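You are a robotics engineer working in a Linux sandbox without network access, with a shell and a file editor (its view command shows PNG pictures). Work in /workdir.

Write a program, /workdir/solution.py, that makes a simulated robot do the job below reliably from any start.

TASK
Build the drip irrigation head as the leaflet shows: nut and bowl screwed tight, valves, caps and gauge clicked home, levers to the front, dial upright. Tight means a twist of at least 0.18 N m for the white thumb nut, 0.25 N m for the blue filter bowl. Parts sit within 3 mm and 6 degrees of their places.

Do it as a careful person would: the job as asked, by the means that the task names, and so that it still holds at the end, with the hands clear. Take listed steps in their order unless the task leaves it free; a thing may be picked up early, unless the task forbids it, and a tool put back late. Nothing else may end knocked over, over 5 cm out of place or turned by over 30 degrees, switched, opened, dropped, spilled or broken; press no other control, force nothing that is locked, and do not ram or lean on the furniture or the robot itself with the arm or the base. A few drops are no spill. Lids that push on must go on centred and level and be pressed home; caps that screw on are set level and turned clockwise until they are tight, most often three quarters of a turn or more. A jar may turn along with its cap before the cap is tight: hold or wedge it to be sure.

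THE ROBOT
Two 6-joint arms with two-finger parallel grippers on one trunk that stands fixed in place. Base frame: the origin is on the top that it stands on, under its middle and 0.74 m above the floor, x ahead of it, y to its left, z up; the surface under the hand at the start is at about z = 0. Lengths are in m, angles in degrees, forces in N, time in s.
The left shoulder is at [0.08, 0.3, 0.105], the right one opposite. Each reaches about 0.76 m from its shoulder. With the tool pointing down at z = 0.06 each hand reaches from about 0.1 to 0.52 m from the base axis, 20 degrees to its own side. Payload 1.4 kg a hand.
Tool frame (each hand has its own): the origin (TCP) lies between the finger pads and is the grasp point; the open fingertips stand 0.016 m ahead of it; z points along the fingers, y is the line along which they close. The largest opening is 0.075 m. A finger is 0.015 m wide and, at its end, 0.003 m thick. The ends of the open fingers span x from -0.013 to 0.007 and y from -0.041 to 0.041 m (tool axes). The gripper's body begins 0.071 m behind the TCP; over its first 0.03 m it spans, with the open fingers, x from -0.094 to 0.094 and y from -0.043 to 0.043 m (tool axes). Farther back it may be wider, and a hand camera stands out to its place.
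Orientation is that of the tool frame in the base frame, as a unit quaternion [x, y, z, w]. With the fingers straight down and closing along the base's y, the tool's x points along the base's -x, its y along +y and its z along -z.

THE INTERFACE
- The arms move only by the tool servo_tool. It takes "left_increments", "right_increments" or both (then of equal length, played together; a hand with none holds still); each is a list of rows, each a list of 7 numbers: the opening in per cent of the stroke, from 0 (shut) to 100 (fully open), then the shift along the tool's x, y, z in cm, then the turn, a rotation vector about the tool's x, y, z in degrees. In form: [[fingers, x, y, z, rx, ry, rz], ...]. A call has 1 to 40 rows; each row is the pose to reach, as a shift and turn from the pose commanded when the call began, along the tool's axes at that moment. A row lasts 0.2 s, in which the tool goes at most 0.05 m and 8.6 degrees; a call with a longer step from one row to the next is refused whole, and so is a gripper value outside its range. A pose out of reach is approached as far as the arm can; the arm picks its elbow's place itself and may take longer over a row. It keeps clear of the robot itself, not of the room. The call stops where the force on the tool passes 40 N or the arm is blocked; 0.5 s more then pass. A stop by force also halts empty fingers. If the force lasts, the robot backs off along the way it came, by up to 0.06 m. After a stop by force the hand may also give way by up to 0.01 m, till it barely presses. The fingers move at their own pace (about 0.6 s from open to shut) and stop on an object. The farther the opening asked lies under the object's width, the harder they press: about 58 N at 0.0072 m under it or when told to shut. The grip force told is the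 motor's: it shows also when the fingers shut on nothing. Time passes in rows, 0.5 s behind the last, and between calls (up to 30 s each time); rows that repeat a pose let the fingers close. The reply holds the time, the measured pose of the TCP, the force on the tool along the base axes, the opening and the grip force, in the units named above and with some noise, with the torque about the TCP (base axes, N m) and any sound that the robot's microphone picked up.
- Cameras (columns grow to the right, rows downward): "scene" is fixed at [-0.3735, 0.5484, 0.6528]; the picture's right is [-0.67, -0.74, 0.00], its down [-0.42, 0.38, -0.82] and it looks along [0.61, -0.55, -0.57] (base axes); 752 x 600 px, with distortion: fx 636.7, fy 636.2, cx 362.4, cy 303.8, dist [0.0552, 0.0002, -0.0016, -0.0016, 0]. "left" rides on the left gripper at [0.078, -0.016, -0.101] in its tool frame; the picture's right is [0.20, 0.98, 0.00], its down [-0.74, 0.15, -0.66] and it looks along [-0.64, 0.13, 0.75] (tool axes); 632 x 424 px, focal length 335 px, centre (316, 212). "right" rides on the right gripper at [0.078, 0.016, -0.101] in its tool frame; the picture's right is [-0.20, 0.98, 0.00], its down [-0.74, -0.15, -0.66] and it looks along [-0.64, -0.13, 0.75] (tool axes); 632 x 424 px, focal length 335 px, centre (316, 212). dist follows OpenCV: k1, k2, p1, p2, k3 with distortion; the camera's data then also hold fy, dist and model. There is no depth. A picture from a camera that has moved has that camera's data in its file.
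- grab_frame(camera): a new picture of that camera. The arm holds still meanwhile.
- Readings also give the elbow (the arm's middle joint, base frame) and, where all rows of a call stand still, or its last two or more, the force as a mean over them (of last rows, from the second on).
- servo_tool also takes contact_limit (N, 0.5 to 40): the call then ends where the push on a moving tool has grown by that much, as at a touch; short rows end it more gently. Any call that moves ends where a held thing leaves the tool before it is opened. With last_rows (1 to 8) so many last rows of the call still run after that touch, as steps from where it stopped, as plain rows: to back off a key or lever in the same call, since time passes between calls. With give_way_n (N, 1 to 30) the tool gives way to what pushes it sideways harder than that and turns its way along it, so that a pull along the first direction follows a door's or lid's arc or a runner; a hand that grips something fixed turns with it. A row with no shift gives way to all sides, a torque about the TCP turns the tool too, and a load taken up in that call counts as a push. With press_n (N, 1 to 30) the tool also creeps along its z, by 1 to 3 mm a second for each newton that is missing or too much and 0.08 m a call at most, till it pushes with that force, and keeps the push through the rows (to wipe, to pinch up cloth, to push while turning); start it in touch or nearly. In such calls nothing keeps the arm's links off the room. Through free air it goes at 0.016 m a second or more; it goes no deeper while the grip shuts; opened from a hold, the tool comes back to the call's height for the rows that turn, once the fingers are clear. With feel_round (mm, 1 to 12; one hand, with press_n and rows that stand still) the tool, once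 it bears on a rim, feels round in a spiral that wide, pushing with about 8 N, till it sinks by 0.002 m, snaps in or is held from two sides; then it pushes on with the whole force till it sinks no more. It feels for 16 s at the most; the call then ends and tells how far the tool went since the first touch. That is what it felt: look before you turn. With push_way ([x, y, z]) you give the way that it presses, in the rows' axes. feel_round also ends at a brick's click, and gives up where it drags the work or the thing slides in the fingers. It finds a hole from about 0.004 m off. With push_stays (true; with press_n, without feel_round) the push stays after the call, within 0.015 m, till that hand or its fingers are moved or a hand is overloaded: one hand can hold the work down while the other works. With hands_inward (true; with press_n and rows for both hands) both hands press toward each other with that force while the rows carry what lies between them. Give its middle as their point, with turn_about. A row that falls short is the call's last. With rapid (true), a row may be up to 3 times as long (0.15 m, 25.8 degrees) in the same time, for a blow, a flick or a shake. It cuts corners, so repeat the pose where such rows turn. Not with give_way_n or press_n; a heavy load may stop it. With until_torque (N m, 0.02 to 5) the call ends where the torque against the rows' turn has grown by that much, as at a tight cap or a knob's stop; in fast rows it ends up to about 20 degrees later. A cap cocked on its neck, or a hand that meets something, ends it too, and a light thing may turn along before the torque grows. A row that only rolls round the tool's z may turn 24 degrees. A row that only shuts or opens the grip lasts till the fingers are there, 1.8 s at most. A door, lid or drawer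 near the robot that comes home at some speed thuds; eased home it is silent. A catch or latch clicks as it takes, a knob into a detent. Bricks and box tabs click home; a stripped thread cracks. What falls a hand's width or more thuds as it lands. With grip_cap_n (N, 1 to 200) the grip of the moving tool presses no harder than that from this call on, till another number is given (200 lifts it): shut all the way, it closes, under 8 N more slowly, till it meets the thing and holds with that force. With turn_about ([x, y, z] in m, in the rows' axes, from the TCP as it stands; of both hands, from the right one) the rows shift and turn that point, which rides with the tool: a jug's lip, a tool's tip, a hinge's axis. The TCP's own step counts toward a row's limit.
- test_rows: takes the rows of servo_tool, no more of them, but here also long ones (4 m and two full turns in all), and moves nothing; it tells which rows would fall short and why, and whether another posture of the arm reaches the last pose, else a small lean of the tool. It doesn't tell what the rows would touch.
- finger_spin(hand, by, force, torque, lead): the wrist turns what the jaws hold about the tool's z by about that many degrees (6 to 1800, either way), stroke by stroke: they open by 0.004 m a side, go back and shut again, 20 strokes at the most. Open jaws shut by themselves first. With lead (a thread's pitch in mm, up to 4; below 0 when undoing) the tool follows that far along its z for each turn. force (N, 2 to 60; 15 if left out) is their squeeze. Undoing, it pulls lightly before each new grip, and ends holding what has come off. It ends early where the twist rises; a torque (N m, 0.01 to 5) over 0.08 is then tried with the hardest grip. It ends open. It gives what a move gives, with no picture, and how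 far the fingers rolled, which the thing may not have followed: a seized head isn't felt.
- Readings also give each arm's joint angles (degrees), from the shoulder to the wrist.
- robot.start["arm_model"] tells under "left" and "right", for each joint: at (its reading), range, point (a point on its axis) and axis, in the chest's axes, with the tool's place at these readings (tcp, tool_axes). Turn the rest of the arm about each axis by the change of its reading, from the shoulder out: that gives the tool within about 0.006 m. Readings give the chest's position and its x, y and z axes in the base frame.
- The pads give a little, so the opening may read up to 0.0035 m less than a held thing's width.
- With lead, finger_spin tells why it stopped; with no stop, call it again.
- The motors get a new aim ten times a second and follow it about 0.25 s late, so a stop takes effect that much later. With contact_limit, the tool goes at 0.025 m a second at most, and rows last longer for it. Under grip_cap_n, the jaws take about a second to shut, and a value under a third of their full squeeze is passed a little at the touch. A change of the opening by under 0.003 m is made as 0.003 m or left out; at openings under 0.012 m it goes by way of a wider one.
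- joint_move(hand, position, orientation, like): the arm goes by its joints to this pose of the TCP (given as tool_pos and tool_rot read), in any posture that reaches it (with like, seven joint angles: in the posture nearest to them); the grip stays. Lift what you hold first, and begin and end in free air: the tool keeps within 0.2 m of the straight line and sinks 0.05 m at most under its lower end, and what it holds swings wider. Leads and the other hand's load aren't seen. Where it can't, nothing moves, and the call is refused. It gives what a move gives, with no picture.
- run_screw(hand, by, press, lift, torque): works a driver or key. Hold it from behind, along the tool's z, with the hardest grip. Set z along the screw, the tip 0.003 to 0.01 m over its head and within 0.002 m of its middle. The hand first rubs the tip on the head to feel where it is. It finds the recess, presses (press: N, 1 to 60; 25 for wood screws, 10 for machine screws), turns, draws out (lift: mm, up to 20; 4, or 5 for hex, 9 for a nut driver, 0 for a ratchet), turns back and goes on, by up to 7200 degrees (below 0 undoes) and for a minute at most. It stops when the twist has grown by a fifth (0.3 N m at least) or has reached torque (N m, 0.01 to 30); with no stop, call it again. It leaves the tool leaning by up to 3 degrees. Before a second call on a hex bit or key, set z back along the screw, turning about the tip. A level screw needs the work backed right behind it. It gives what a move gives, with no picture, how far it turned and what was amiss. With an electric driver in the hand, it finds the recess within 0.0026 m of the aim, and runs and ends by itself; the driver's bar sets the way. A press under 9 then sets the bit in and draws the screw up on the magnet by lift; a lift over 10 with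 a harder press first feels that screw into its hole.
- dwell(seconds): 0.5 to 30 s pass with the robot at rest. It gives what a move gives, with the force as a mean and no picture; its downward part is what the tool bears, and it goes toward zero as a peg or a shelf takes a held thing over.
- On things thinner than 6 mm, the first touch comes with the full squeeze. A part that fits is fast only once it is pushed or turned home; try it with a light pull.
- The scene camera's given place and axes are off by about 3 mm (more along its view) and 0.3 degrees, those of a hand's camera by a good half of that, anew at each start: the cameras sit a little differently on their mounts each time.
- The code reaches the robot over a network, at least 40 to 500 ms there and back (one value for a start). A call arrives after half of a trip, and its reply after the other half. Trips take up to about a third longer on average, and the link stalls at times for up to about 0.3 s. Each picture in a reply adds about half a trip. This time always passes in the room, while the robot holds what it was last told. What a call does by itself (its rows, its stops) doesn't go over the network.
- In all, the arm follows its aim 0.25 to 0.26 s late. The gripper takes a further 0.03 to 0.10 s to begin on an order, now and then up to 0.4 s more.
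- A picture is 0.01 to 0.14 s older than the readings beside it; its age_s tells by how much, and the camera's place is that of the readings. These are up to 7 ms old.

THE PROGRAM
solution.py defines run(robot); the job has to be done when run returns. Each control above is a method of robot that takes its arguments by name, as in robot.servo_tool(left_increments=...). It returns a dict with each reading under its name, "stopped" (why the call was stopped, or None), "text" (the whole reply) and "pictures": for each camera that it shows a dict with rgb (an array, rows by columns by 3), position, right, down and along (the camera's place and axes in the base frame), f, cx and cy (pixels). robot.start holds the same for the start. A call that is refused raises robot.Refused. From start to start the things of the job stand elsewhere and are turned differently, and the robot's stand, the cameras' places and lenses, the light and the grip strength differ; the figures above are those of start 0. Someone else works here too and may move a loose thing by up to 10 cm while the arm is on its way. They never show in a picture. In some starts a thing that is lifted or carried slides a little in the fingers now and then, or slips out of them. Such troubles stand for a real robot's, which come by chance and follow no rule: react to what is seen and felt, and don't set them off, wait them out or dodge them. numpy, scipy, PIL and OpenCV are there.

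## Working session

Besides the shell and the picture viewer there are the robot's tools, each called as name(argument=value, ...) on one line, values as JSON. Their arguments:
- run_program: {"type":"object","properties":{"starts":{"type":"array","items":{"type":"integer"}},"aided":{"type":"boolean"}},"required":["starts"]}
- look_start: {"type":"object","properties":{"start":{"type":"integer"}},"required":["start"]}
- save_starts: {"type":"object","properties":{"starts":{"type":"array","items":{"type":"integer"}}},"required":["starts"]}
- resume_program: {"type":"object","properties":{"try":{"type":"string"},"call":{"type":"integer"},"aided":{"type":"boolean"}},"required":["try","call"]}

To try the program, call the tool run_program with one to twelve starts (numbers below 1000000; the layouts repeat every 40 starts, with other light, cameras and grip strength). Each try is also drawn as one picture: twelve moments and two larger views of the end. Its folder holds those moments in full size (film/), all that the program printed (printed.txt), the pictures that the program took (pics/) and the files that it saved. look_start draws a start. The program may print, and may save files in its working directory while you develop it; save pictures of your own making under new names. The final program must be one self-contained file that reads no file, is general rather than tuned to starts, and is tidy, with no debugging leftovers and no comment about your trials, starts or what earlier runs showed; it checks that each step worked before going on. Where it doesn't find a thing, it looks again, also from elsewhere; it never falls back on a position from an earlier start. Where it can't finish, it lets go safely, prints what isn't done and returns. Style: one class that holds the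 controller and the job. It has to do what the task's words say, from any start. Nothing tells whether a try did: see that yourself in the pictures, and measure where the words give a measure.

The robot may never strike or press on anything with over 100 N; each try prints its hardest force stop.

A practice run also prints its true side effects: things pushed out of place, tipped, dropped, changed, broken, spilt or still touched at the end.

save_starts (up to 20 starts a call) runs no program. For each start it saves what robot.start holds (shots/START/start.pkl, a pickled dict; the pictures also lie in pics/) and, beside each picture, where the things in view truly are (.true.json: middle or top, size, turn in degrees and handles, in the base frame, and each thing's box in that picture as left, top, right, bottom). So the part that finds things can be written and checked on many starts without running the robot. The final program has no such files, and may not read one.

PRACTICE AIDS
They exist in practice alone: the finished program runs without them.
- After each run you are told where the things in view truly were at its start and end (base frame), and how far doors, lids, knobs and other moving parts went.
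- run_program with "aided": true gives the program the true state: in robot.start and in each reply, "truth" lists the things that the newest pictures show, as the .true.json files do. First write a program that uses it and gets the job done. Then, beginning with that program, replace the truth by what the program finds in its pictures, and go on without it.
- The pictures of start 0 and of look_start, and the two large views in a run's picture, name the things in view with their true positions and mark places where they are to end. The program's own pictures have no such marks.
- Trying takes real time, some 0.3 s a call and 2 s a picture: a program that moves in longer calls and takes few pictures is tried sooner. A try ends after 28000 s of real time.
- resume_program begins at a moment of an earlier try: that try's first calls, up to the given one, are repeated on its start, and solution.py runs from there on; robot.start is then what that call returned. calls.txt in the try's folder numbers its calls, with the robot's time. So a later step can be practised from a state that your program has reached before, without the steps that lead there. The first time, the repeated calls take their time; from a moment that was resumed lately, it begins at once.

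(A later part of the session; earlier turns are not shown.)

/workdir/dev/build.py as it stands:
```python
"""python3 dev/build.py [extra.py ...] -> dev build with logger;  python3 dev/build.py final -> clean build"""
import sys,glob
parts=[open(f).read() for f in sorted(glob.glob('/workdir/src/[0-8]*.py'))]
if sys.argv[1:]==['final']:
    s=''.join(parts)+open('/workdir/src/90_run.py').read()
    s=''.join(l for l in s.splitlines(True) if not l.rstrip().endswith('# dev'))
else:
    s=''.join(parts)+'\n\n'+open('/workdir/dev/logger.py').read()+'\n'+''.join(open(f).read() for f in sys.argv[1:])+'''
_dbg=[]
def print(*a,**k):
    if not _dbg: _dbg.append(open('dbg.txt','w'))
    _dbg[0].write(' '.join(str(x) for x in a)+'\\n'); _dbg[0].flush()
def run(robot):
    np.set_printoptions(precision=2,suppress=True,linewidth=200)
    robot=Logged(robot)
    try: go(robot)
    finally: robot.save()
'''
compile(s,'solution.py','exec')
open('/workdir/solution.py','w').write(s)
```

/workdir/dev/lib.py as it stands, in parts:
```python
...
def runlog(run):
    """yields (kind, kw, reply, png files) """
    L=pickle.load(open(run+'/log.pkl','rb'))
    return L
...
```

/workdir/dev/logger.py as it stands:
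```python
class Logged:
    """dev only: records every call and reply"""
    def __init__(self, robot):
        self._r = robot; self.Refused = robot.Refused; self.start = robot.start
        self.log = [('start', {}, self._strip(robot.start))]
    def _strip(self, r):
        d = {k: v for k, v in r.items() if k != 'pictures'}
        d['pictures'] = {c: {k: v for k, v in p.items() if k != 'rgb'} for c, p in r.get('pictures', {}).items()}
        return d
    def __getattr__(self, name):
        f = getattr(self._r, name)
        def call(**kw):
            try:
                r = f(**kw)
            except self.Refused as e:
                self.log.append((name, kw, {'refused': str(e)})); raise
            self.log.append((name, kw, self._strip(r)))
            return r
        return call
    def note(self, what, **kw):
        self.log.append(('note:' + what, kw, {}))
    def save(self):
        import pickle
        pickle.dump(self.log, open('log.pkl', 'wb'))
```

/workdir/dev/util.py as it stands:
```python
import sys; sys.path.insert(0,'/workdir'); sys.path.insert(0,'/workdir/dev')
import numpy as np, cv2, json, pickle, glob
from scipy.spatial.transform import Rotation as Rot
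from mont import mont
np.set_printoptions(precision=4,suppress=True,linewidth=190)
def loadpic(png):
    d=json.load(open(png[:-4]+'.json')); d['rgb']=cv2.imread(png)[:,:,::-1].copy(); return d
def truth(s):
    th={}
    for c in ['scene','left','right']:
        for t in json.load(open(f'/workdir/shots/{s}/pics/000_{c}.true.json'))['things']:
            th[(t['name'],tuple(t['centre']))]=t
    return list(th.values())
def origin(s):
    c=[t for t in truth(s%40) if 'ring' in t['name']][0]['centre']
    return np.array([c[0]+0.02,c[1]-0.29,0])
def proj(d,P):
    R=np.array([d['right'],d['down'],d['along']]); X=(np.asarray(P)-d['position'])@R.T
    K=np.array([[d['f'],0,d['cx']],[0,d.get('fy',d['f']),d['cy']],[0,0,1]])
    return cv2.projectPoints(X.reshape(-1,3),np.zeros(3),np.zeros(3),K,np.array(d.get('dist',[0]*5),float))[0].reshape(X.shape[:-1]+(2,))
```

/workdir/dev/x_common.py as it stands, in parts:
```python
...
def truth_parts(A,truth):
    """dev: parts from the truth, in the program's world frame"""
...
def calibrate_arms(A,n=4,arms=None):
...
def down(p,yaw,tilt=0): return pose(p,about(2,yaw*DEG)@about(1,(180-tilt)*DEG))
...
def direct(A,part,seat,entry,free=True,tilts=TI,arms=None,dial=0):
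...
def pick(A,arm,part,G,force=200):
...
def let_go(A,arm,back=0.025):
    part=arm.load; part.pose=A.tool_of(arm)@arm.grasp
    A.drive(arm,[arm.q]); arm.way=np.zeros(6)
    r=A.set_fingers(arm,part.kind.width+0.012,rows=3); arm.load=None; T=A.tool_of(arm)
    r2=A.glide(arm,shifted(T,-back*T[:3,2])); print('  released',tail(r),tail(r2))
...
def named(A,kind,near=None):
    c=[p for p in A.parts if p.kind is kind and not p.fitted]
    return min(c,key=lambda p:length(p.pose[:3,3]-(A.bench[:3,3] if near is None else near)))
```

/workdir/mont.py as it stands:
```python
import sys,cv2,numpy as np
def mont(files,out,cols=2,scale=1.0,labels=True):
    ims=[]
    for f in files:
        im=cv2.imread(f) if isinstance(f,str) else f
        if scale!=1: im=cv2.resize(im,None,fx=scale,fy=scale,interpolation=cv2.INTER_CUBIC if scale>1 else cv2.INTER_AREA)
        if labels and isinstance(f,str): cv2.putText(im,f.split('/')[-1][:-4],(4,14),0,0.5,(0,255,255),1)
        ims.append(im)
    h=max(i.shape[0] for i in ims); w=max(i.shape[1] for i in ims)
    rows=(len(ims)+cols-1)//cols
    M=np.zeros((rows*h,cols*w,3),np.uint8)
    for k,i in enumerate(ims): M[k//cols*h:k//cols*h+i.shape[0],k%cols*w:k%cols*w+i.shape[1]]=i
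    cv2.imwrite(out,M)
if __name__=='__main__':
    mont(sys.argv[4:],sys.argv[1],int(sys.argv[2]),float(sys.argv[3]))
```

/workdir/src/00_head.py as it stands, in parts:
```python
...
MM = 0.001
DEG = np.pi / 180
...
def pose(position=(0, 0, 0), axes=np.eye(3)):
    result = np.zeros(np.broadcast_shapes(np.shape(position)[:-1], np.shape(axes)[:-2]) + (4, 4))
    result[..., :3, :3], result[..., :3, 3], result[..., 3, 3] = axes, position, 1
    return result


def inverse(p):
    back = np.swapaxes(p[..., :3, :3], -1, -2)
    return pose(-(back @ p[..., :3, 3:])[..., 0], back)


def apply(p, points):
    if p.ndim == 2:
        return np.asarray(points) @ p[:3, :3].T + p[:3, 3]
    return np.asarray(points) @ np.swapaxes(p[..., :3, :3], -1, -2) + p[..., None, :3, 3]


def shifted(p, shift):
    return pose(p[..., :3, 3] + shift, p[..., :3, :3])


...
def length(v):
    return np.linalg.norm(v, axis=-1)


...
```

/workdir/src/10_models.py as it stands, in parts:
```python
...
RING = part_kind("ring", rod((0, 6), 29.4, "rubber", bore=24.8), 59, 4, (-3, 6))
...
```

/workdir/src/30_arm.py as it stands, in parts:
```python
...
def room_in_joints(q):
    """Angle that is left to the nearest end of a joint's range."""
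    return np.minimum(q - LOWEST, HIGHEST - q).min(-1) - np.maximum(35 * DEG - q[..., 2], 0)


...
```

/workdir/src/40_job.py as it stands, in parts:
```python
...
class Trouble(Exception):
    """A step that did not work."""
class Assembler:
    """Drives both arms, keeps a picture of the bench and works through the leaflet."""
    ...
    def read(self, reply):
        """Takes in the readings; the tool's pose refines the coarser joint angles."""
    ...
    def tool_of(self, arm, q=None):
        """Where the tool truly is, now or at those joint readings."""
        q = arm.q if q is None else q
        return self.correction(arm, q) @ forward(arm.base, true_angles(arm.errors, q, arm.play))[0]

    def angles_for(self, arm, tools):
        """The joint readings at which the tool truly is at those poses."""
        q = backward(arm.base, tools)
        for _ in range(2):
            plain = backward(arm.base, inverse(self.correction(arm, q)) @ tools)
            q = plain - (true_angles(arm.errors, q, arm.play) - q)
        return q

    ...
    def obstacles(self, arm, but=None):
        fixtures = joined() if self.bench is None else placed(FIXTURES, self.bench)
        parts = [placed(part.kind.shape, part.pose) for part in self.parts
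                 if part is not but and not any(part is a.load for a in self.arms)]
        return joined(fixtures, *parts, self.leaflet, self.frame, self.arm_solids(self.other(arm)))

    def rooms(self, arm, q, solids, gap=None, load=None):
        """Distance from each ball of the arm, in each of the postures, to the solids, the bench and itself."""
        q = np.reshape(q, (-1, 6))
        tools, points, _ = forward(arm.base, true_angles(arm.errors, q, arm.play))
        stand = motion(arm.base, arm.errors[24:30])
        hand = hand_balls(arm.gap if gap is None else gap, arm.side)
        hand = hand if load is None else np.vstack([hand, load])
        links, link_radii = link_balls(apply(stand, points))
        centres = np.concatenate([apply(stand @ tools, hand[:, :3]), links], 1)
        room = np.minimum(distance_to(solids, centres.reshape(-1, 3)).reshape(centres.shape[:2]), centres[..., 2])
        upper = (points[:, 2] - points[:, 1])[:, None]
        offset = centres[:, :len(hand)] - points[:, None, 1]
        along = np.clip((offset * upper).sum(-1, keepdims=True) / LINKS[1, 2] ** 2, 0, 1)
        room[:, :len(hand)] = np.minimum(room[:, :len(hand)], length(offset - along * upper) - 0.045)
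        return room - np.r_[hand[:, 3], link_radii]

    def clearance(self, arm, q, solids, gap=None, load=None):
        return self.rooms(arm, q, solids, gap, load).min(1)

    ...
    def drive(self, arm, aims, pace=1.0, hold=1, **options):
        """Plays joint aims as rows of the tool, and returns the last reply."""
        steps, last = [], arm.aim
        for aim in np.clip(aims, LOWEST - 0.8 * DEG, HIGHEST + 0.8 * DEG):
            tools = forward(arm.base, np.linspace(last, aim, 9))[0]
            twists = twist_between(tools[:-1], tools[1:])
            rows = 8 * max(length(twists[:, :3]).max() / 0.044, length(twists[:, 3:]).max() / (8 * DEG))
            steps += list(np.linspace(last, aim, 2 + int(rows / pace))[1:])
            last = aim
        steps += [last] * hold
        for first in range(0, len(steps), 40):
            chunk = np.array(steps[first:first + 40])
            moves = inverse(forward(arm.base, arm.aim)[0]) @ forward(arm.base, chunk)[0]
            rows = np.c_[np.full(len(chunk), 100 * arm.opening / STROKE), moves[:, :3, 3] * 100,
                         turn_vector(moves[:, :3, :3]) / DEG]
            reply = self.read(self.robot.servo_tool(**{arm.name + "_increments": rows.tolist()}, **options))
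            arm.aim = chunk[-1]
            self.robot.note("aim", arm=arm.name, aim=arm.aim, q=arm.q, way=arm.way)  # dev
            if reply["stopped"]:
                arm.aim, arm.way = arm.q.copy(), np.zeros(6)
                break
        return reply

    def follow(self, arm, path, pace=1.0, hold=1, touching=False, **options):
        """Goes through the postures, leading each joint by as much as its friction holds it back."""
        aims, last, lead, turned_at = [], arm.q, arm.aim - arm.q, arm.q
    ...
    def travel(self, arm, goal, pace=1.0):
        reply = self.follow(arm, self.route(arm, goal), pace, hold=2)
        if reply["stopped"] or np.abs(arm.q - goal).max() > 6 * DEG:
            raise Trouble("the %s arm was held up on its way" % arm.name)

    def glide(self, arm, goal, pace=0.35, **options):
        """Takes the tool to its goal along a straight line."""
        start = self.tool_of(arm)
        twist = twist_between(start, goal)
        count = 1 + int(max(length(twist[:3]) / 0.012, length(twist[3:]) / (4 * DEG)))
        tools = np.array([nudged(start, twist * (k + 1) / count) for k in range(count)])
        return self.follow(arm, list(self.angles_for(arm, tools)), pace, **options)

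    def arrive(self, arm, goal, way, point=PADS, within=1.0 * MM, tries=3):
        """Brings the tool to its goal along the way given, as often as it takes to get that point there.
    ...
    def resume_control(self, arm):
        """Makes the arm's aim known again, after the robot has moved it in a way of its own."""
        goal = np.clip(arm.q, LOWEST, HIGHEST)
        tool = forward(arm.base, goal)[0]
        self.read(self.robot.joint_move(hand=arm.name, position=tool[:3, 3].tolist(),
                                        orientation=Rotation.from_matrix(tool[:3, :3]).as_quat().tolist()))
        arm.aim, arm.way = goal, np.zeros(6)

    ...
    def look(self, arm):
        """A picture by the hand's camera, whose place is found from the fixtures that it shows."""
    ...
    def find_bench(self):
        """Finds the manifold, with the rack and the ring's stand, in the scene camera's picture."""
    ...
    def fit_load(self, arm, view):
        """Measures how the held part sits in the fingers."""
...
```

```bash
cd /workdir && grep -v "  look" $(ls -d runs/* | tail -1)/dbg.txt | cut -c1-420
```

```text
left errors [-0.44 -0.14  0.55  2.24 -2.82 -2.37] [12.91  1.35 -1.76] [-0.01 -0.41 -0.3 ] [-2.06  0.58  0.1 ]
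PLAN ring cost 2.6 left az 59.99999999999999 tilt 20.0
  refit score 0.73 n 235 [ 0.26  0.48 -0.62 -0.07  0.19 -0.  ]
  at grasp ['3.5', '2.2'] [ 0.15 -0.15  0.92 -0.1  -0.09 -0.22]
  gap 0.0581 5.6 
  lifted gap 0.0473
  load ring score 0.03 n 250 surprise 0.7 [ 0.61  0.08  0.18 -0.01  1.75  0.01]
  load ring score 0.03 n 246 surprise 0.3 [-0.34 -0.24 -0.12  0.06 -0.39 -0.08]
  down -0.004 [ 0.97 -3.11 84.55  0.08 -8.95 -0.91] [0.6 0.1 4.6] stops so far: 5, the hardest at 56 N | stopped in row 7 (left hand): the force on the tool passed its limit at 47 N (the readings are from after the stop); the commanded pose is now the measured one
  down -0.012 [  1.01  -3.03  84.65   0.15 -10.19  -0.87] [0.9 0.2 3.9] stops so far: 6, the hardest at 56 N | stopped in row 7 (left hand): the force on the tool passed its limit at 49 N (the readings are from after the stop); the commanded pose is now the measured one
  down -0.018 [  0.89  -2.94  84.66   0.21 -11.41  -0.74] [ 0.8 -0.7  2. ] stops so far: 7, the hardest at 56 N | stopped in row 7 (left hand): the force on the tool passed its limit at 47 N (the readings are from after the stop); the commanded pose is now the measured one
  released stops so far: 7, the hardest at 56 N stops so far: 7, the hardest at 56 N
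TRUTH []
PLAN pack cost 4.1 left az 0.0 tilt 20.0
  refit score 0.55 n 128 [-5.44  0.1  -1.07  0.03 -0.01  0.  ]
  at grasp ['6.2', '3.2'] [-3.37  0.59 -4.88 -0.27  0.71  0.07]
  gap 0.041 16.4 stops so far: 7, the hardest at 56 N
  lifted gap 0.041
  load pack score 0.55 n 110 surprise 2.7 [ 0.11  0.03  3.01  0.25  2.51 -0.37]
  load pack score 0.69 n 113 surprise 2.9 [-2.06  0.56  3.01  0.34 -2.94 -0.5 ]
  hover ['3.8', '1.8', '1.5', '1.0', '1.9'] [-1.19  0.01 70.98 -0.04  0.34 -0.32]
  down -0.012 [-1.66 -0.28 56.47 -0.13  0.45  0.19] [1.1 0.2 2.9] stops so far: 7, the hardest at 56 N
  down -0.022 [-0.43  0.57 46.39  0.11 -0.08 -0.22] [ 1.7 -0.6  2.7] stops so far: 7, the hardest at 56 N
  down -0.06950000000000002 [-0.66  0.5   0.97  0.11 -0.48  0.51] [-1.1 -0.6  3. ] stops so far: 7, the hardest at 56 N
  released stops so far: 7, the hardest at 56 N stops so far: 7, the hardest at 56 N
TRUTH [([0.219, 0.315, 0.079], -60.0, 0, [0.072, 0.086], [0.042, 0.042, 0.014])]
PLAN pack cost 3.0 left az 270.0 tilt 20.0
  refit score 0.75 n 126 [1.03 0.8  0.47 0.03 0.03 0.  ]
  at grasp ['30.0', '30.7'] [  0.58 -22.81  45.3   -2.78   1.62  -1.27]
  gap 0.0 0.1 stops so far: 7, the hardest at 56 N
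  lifted gap 0.0
```

```bash
cd /workdir && cat > dev/show.py <<'E'
"""show.py RUN from to : list calls"""
from lib import *
np.set_printoptions(precision=1,suppress=True,linewidth=190,floatmode='fixed',sign=' ')
run=sorted(glob.glob(f'runs/{sys.argv[1]}*'))[-1]; L=runlog(run); a,b=int(sys.argv[2]),int(sys.argv[3]); k=0
for i,(n,kw,r) in enumerate(L):
    if n.startswith('note') or n=='start': continue
    k+=1
    if not a<=k<=b: continue
    if n=='grab_frame': print(k,'PIC',kw['camera']); continue
    h=kw.get('hand') or [x for x in kw if 'incre' in x][0].split('_')[0]
    nx=L[i+1][1] if i+1<len(L) and L[i+1][0]=='note:aim' else None
    txt=' | '.join(l for l in r.get('text','').splitlines() if not l.startswith(('left_','right_','chest','t:','left j','right j','stops so')))
    print(k,n[:6],h[0],r.get('t'),len(kw.get(h+'_increments',[])),(np.array(r[h+'_tool_pos'])*1000) if 't' in r else r,'gap',r.get(h+'_finger_gap'),'F',r.get(h+'_ft_force'),*(('q',nx['q']/DEG,'lag',(nx['aim']-nx['q'])/DEG) if nx and len(sys.argv)>4 else ()),{a:b for a,b in kw.items() if 'incre' not in a and a not in('hand','position','orientation')} or '',txt[:260])
E
python3 dev/show.py 011 16 26; python3 dev/show.py 011 54 65 q; ls runs/011_start13/pics/*.png | tr '\n' ' '; python3 mont.py v/a.png 3 0.8 $(ls runs/011_start13/pics/*.png | sed -n '8,19p')
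```

```text
16 servo_ l 34.0 4 [ 198.6  479.6   33.8] gap 0.0749 F [-0.1, -1.3, 2.4]  
17 servo_ l 36.5 4 [ 197.7  479.4   32.4] gap 0.0581 F [1.8, -0.2, 2.7] {'grip_cap_n': 3} 
18 servo_ l 38.1 5 [ 197.3  478.4   59.2] gap 0.0473 F [-0.4, -1.0, -3.3]  stopped in row 5 (left hand): the held thing left the tool; the commanded pose is now the measured one
19 servo_ l 41.3 13 [ 219.0  310.2  170.6] gap 0.0 F [-0.5, 0.3, -3.3]  
20 PIC left
21 servo_ l 43.6 8 [ 217.0  310.8  160.0] gap 0.0 F [-1.6, -0.8, 3.7]  stopped in row 8 (left hand): the force on the tool passed its limit at 45 N (the readings are from after the stop); the commanded pose is now the measured one
22 PIC left
23 servo_ l 45.2 8 [ 216.6  310.4  160.5] gap 0.0 F [0.0, -0.2, 4.2]  stopped in row 4 (left hand): the force on the tool passed its limit at 53 N (the readings are from after the stop); the commanded pose is now the measured one
24 servo_ l 46.5 8 [ 216.7  310.2  160.0] gap 0.0 F [0.4, 0.7, 4.1]  stopped in row 4 (left hand): the force on the tool passed its limit at 56 N (the readings are from after the stop); the commanded pose is now the measured one
25 servo_ l 47.9 8 [ 216.1  310.0  161.0] gap 0.0 F [-0.4, 0.4, 4.5]  stopped in row 4 (left hand): the force on the tool passed its limit at 51 N (the readings are from after the stop); the commanded pose is now the measured one
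26 PIC left
54 servo_ l 92.2 2 [ 212.3  310.3   95.5] gap 0.041 F [0.8, -0.9, 4.6] q [  3.2 -37.4 136.2  61.9  -6.7 -23.8] lag [-0.3 -0.0  0.0  0.0 -0.1 -0.1]  
55 servo_ l 93.4 3 [ 211.9  310.3   95.0] gap 0.054 F [2.2, -1.3, 1.3] q [  3.2 -37.4 136.3  61.9  -6.7 -23.8] lag [-0.3 -0.0 -0.1  0.0 -0.1 -0.1]  
56 servo_ l 96.0 10 [ 191.8  293.8  171.3] gap 0.054 F [-1.0, 1.5, -2.7] q [ -3.7 -37.7 118.4  80.7  -8.5 -31.0] lag [-0.1  0.1 -1.9  1.1 -0.3 -0.1]  
57 PIC left
58 servo_ l 102.0 26 [  62.5  437.4   78.4] gap 0.0571 F [-1.7, 1.1, 2.0] q [ 85.5 -40.1 140.7  63.9 -13.5 -45.9] lag [-1.1  0.0  0.5  1.0 -0.2 -1.2]  
59 PIC left
60 servo_ l 104.0 6 [  54.0  428.1   66.6] gap 0.0571 F [7.6, -4.1, 38.1] q [ 88.1 -39.7 143.0  63.4 -13.6 -42.2] lag [  0.4   2.0   5.3 -10.2   1.8  -0.5]  
61 servo_ l 104.8 7 [  53.5  427.8   67.6] gap 0.0571 F [3.8, -2.9, 32.7] q [ 88.1 -40.2 143.0  63.5 -13.7 -41.9] lag [  1.0   2.5   7.0 -11.6   1.9  -0.9]  left hand out of reach, approached as far as the arm can: row 1 (row 1: the arm would meet the robot's body; short by 0.015 m and 2.0 degrees)
62 servo_ l 105.9 10 [  52.9  429.0   71.0] gap 0.0571 F [2.9, -0.7, 18.5] q [ 88.2 -40.2 142.2  64.0 -13.8 -41.8] lag [  3.7   4.6  11.4 -18.4   2.6   1.3]  left hand out of reach, approached as far as the arm can: row 2 (row 2: the arm would meet the robot's body; short by 0.005 m and 1.0 degrees)
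63 servo_ l 111.7 4 [  51.8  430.5   61.0] gap 0.0 F [-0.8, 0.2, 1.9] q [ 88.4 -39.7 144.4  61.4 -14.0 -41.9] lag [  3.5   4.1   9.2 -15.8   2.8   1.4] {'grip_cap_n': 20} 
64 servo_ l 113.8 8 [  63.9  419.5  136.6] gap 0.0 F [-1.0, -0.4, -2.5] q [ 82.2 -37.8 126.2  80.4 -15.1 -46.6] lag [  5.1  -1.4   9.3 -11.4   1.7   3.4]  
65 servo_ l 114.6 21 [  68.6  416.6  162.1] gap 0.0 F [-2.4, -0.7, -2.1] q [ 79.7 -36.2 119.5  86.1 -15.2 -47.9] lag [-82.8   7.1 -14.9   1.7   5.7  19.9]  left hand out of reach, approached as far as the arm can: row 1 (row 1: joint 4 at its end (1 is at the shoulder); short by 0.017 m and 1.0 degrees)
runs/011_start13/pics/000_left.png runs/011_start13/pics/000_right.png runs/011_start13/pics/000_scene.png runs/011_start13/pics/006_left.png runs/011_start13/pics/009_left.png runs/011_start13/pics/011_left.png runs/011_start13/pics/013_left.png runs/011_start13/pics/017_left.png runs/011_start13/pics/026_left.png runs/011_start13/pics/029_left.png runs/011_start13/pics/033_left.png runs/011_start13/pics/038_left.png runs/011_start13/pics/044_left.png runs/011_start13/pics/047_left.png runs/011_start13/pics/056_left.png runs/011_start13/pics/059_left.png runs/011_start13/pics/072_left.png runs/011_start13/pics/075_left.png 
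```

View /workdir/v/a.png

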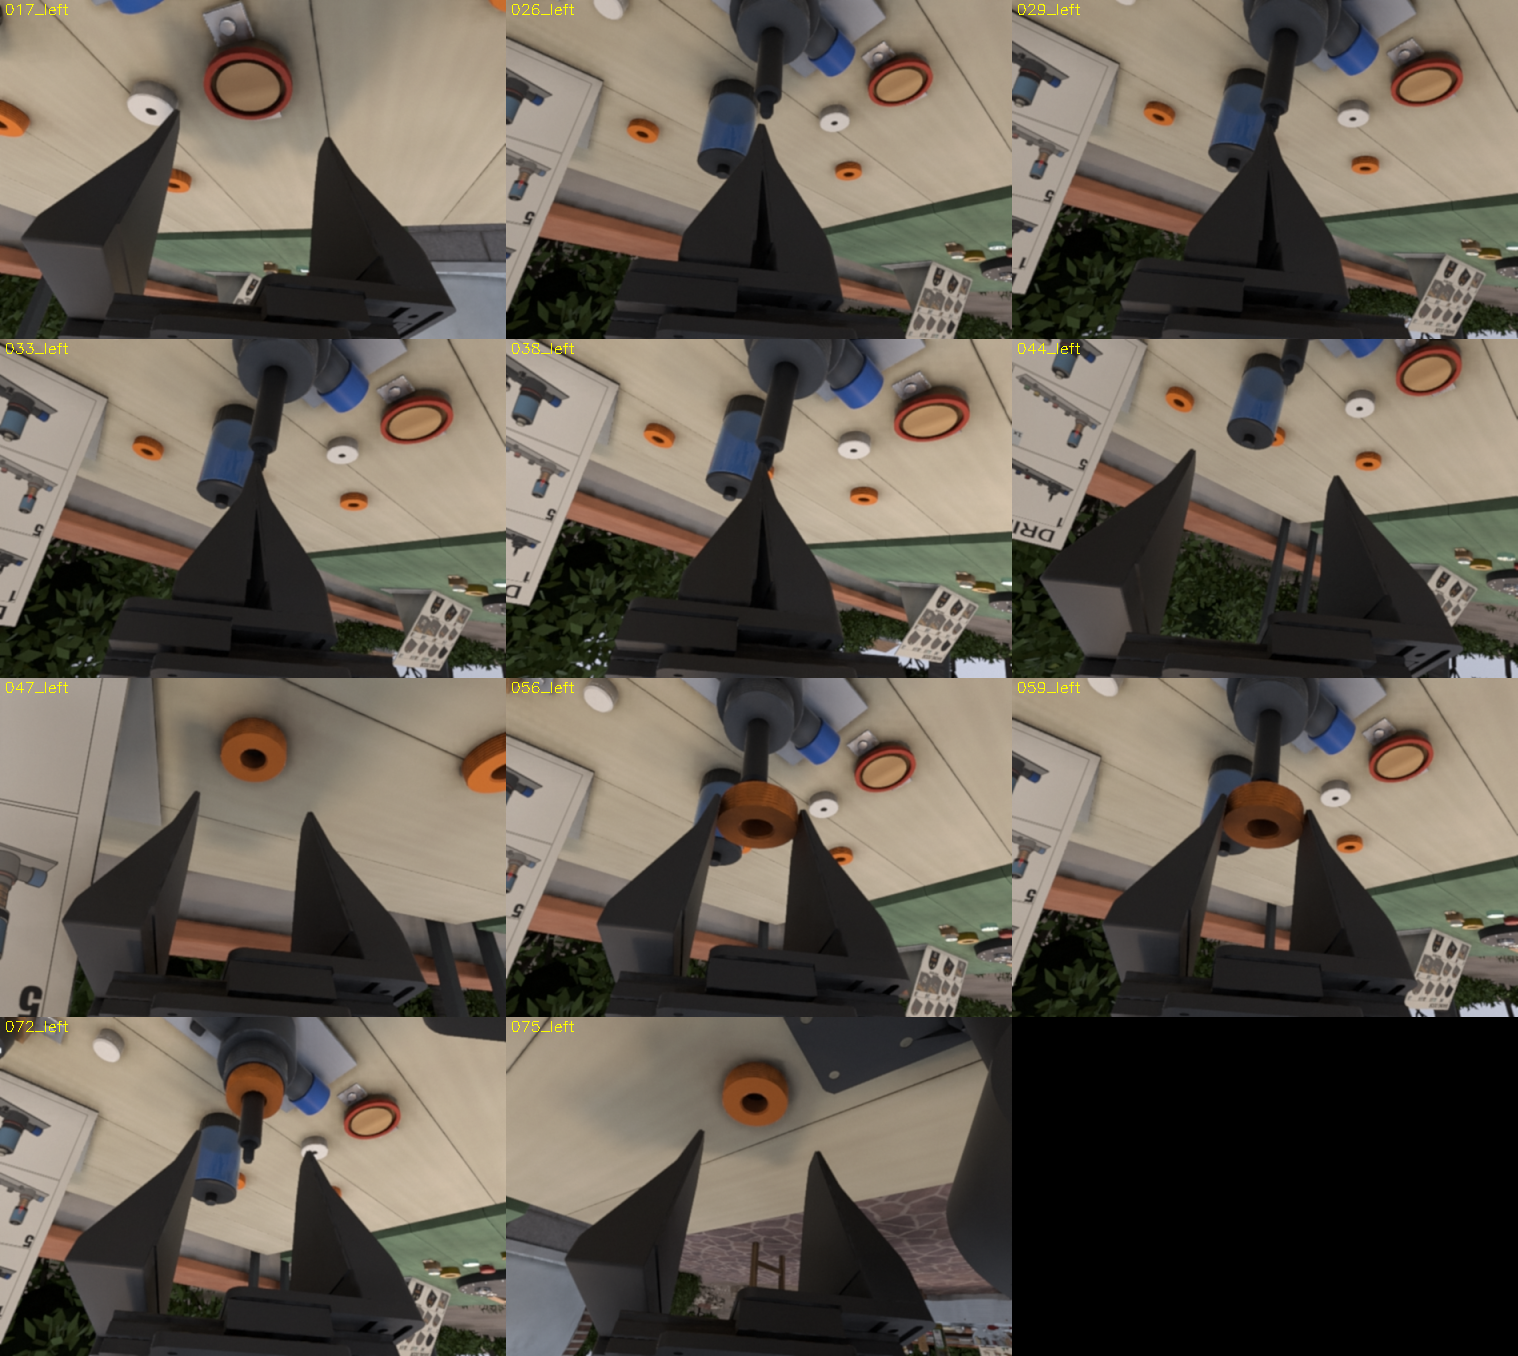

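```bash
cd /workdir && python3 - <<'E'
s=open('src/40_job.py').read()
s=s.replace('''        room[:, :len(hand)] = np.minimum(room[:, :len(hand)], length(offset - along * upper) - 0.045)
''','''        own = np.minimum(length(offset - along * upper) - 0.052, length(offset) - 0.07)
        room[:, :len(hand)] = np.minimum(room[:, :len(hand)], own)
''')
s=s.replace('''                arm.aim, arm.way = arm.q.copy(), np.zeros(6)
                break
''','''                arm.aim, arm.way = arm.q.copy(), np.zeros(6)
                break
            if "out of reach" in reply["text"]:
                self.resume_control(arm)
                raise Trouble("the %s arm fell short" % arm.name)
''')
open('src/40_job.py','w').write(s)
E
cat > dev/e8.py <<'E'
def tr(A,w): print('TRUTH',[(t['centre'],t['yaw'],t['tilt'],t['foot_top_z'],t['size']) for t in A.truth if w in t['name']])
def go(robot):
    A=Assembler(robot); A.find_bench(); truth_parts(A,robot.start['truth'])
    arms=A.arms[:1]; calibrate_arms(A,arms=arms); arm=arms[0]
    p=apply(A.bench,[-0.085,-0.03,0])
    for yaw,tilt,gap in ((-20,0,0.03),(-20,0,0.0),(-20,25,0.03),(-40,-25,0.03)):
        T=down(p,yaw,tilt)@pose([0,0,-0.016]); arm.opening=gap
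        print('clear',A.clearance(arm,A.angles_for(arm,shifted(T,0.02*Z)),A.obstacles(arm),gap),room_in_joints(A.angles_for(arm,shifted(T,0.04*Z))))
        if A.clearance(arm,A.angles_for(arm,shifted(T,0.02*Z)),A.obstacles(arm),gap)<0.003: continue
        A.travel(arm,A.angles_for(arm,shifted(T,0.04*Z))); A.look(arm); A.arrive(arm,shifted(T,0.012*Z),-Z); A.look(arm)
        n=len(arm.sightings)
        for z in (0.004,-0.003,-0.01,-0.016):
            A.glide(arm,shifted(T,z*Z),hold=2,touching=True); a=apply(A.tool_of(arm),[0,0,0.016])[2]/MM
            keep=arm.errors,arm.doubt,arm.local
            v=A.look(arm); b=apply(A.tool_of(arm),[0,0,0.016])[2]/MM
            arm.errors,arm.doubt,arm.local=keep; del arm.sightings[n:]
            print('touch',tilt,gap,z,'model %.1f seen %.1f'%(a,b),arm.force)
        A.glide(arm,shifted(T,0.04*Z))
    part=named(A,RING); home=part.pose
    for force,dz,tilt in ((3,0,0),(3,-0.004,0),(8,-0.003,0),(20,-0.003,0)):
        part.pose=home
        arm,G,seat=direct(A,part,shifted(home,0.01*Z),0.01,tilts=np.array([tilt*DEG]),arms=arms); pick(A,arm,part,shifted(G,dz*Z),force)
        A.fit_load(arm,A.look(arm)); tr(A,'ring'); print('gap',arm.gap)
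        if arm.gap>0.03:
            A.arrive(arm,shifted(home,0.008*Z)@inverse(arm.grasp),-Z); A.glide(arm,shifted(home,0.001*Z)@inverse(arm.grasp),hold=2); 
        let_go(A,arm,0.04); A.look(arm); tr(A,'ring')
E
python3 dev/build.py dev/x_common.py dev/e8.py
```

```text
(no output)
```

run_program(starts=[1], aided=true)

```text
start 1: the program crashed; ended at 69 s after 43 calls; force stops 0; side effects: none; picture: runs/012_start1/film.png
truly, at the start (base frame, m): red sealing ring middle [0.25, 0.32, 0.015], turned -90.0 degrees; orange filter pack middle [0.385, 0.188, 0.007], turned -25.0 degrees; orange filter pack middle [0.502, 0.094, 0.007], turned -14.0 degrees; orange filter pack middle [0.095, 0.136, 0.007], turned -50.0 degrees; orange filter pack middle [0.366, 0.356, 0.007], turned 76.0 degrees; white thumb nut middle [0.253, 0.481, 0.008], turned 150.0 degrees; blue filter bowl middle [0.489, 0.284, 0.029], turned 168.0 degrees; small white cap middle [0.345, 0.03, 0.009], turned -98.0 degrees; pressure gauge middle [0.4, -0.015, 0.03], turned -90.0 degrees; red valve middle [0.392, -0.225, 0.042], turned -90.0 degrees; black outlet head middle [0.192, -0.127, 0.016], turned -78.0 degrees; blue valve middle [0.392, -0.095, 0.042], turned -90.0 degrees; black outlet head middle [0.265, -0.359, 0.013], turned -90.0 degrees; yellow valve middle [0.392, -0.29, 0.042], turned -90.0 degrees; black outlet head middle [0.241, -0.245, 0.016], turned -96.0 degrees; green valve middle [0.392, -0.16, 0.042], turned -90.0 degrees
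truly, at the end (base frame, m): red sealing ring middle [0.25, 0.32, 0.015], turned -90.0 degrees; orange filter pack middle [0.385, 0.188, 0.007], turned -25.0 degrees; orange filter pack middle [0.502, 0.094, 0.007], turned -14.0 degrees; orange filter pack middle [0.095, 0.136, 0.007], turned -50.0 degrees; orange filter pack middle [0.366, 0.356, 0.007], turned 76.0 degrees; white thumb nut middle [0.253, 0.481, 0.008], turned 150.0 degrees; blue filter bowl middle [0.489, 0.284, 0.029], turned 168.0 degrees; small white cap middle [0.345, 0.03, 0.009], turned -98.0 degrees; pressure gauge middle [0.4, -0.015, 0.03], turned -90.0 degrees; red valve middle [0.392, -0.225, 0.042], turned -90.0 degrees; black outlet head middle [0.192, -0.127, 0.016], turned -78.0 degrees; blue valve middle [0.392, -0.095, 0.042], turned -90.0 degrees; black outlet head middle [0.265, -0.359, 0.013], turned -90.0 degrees; yellow valve middle [0.392, -0.29, 0.042], turned -90.0 degrees; black outlet head middle [0.241, -0.245, 0.016], turned -96.0 degrees; green valve middle [0.392, -0.16, 0.042], turned -90.0 degrees
Traceback (most recent call last):
  File "solution.py", line 1254, in run
    try: go(robot)
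         ~~^^^^^^^
  File "solution.py", line 1229, in go
    A.travel(arm,A.angles_for(arm,shifted(T,0.04*Z))); A.look(arm); A.arrive(arm,shifted(T,0.012*Z),-Z); A.look(arm)
                                                                    ~~~~~~~~^^^^^^^^^^^^^^^^^^^^^^^^^^^
  File "solution.py", line 977, in arrive
    self.follow(arm, [q - run_up, q - 0.5 * run_up, q], hold=2)
    ~~~~~~~~~~~^^^^^^^^^^^^^^^^^^^^^^^^^^^^^^^^^^^^^^^^^^^^^^^^
  File "solution.py", line 946, in follow
    reply = self.drive(arm, aims, pace, hold, **options)
  File "solution.py", line 932, in drive
    raise Trouble("the %s arm fell short" % arm.name)
<run_path>.Trouble: the left arm fell short
```

```bash
cd /workdir && R=$(ls -d runs/* | tail -1); grep -v "  look" $R/dbg.txt | cut -c1-250; python3 mont.py v/a.png 3 0.8 $(ls $R/pics/*.png | tail -12)
```

```text
left errors [ 0.01 -0.5   0.54  2.55 -0.39 -4.65] [17.06  0.69 -4.13] [ 0.66 -0.38  0.01] [-1.23  1.14  0.53]
clear [0.02] 0.4454838563638055
touch 0 0.03 0.004 model 4.1 seen 3.5 [ 1.9 -3.1  1.5]
touch 0 0.03 -0.003 model -1.9 seen -1.6 [0.4 0.5 1.6]
touch 0 0.03 -0.01 model -2.9 seen -2.6 [ 2.  -0.8  8.3]
touch 0 0.03 -0.016 model -3.3 seen -2.6 [ 2.3 -1.1 11.4]
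clear [0.02] 0.45455415454621106
touch 0 0.0 0.004 model 4.2 seen 4.1 [-0.2 -0.3  2.8]
touch 0 0.0 -0.003 model -2.6 seen -2.6 [-0.7  0.3  4.4]
touch 0 0.0 -0.01 model -3.1 seen -2.8 [-0.3 -0.7  8.1]
touch 0 0.0 -0.016 model -3.5 seen -3.0 [ 0.4 -1.9 11.8]
clear [0.01] 0.7677517012685653
```

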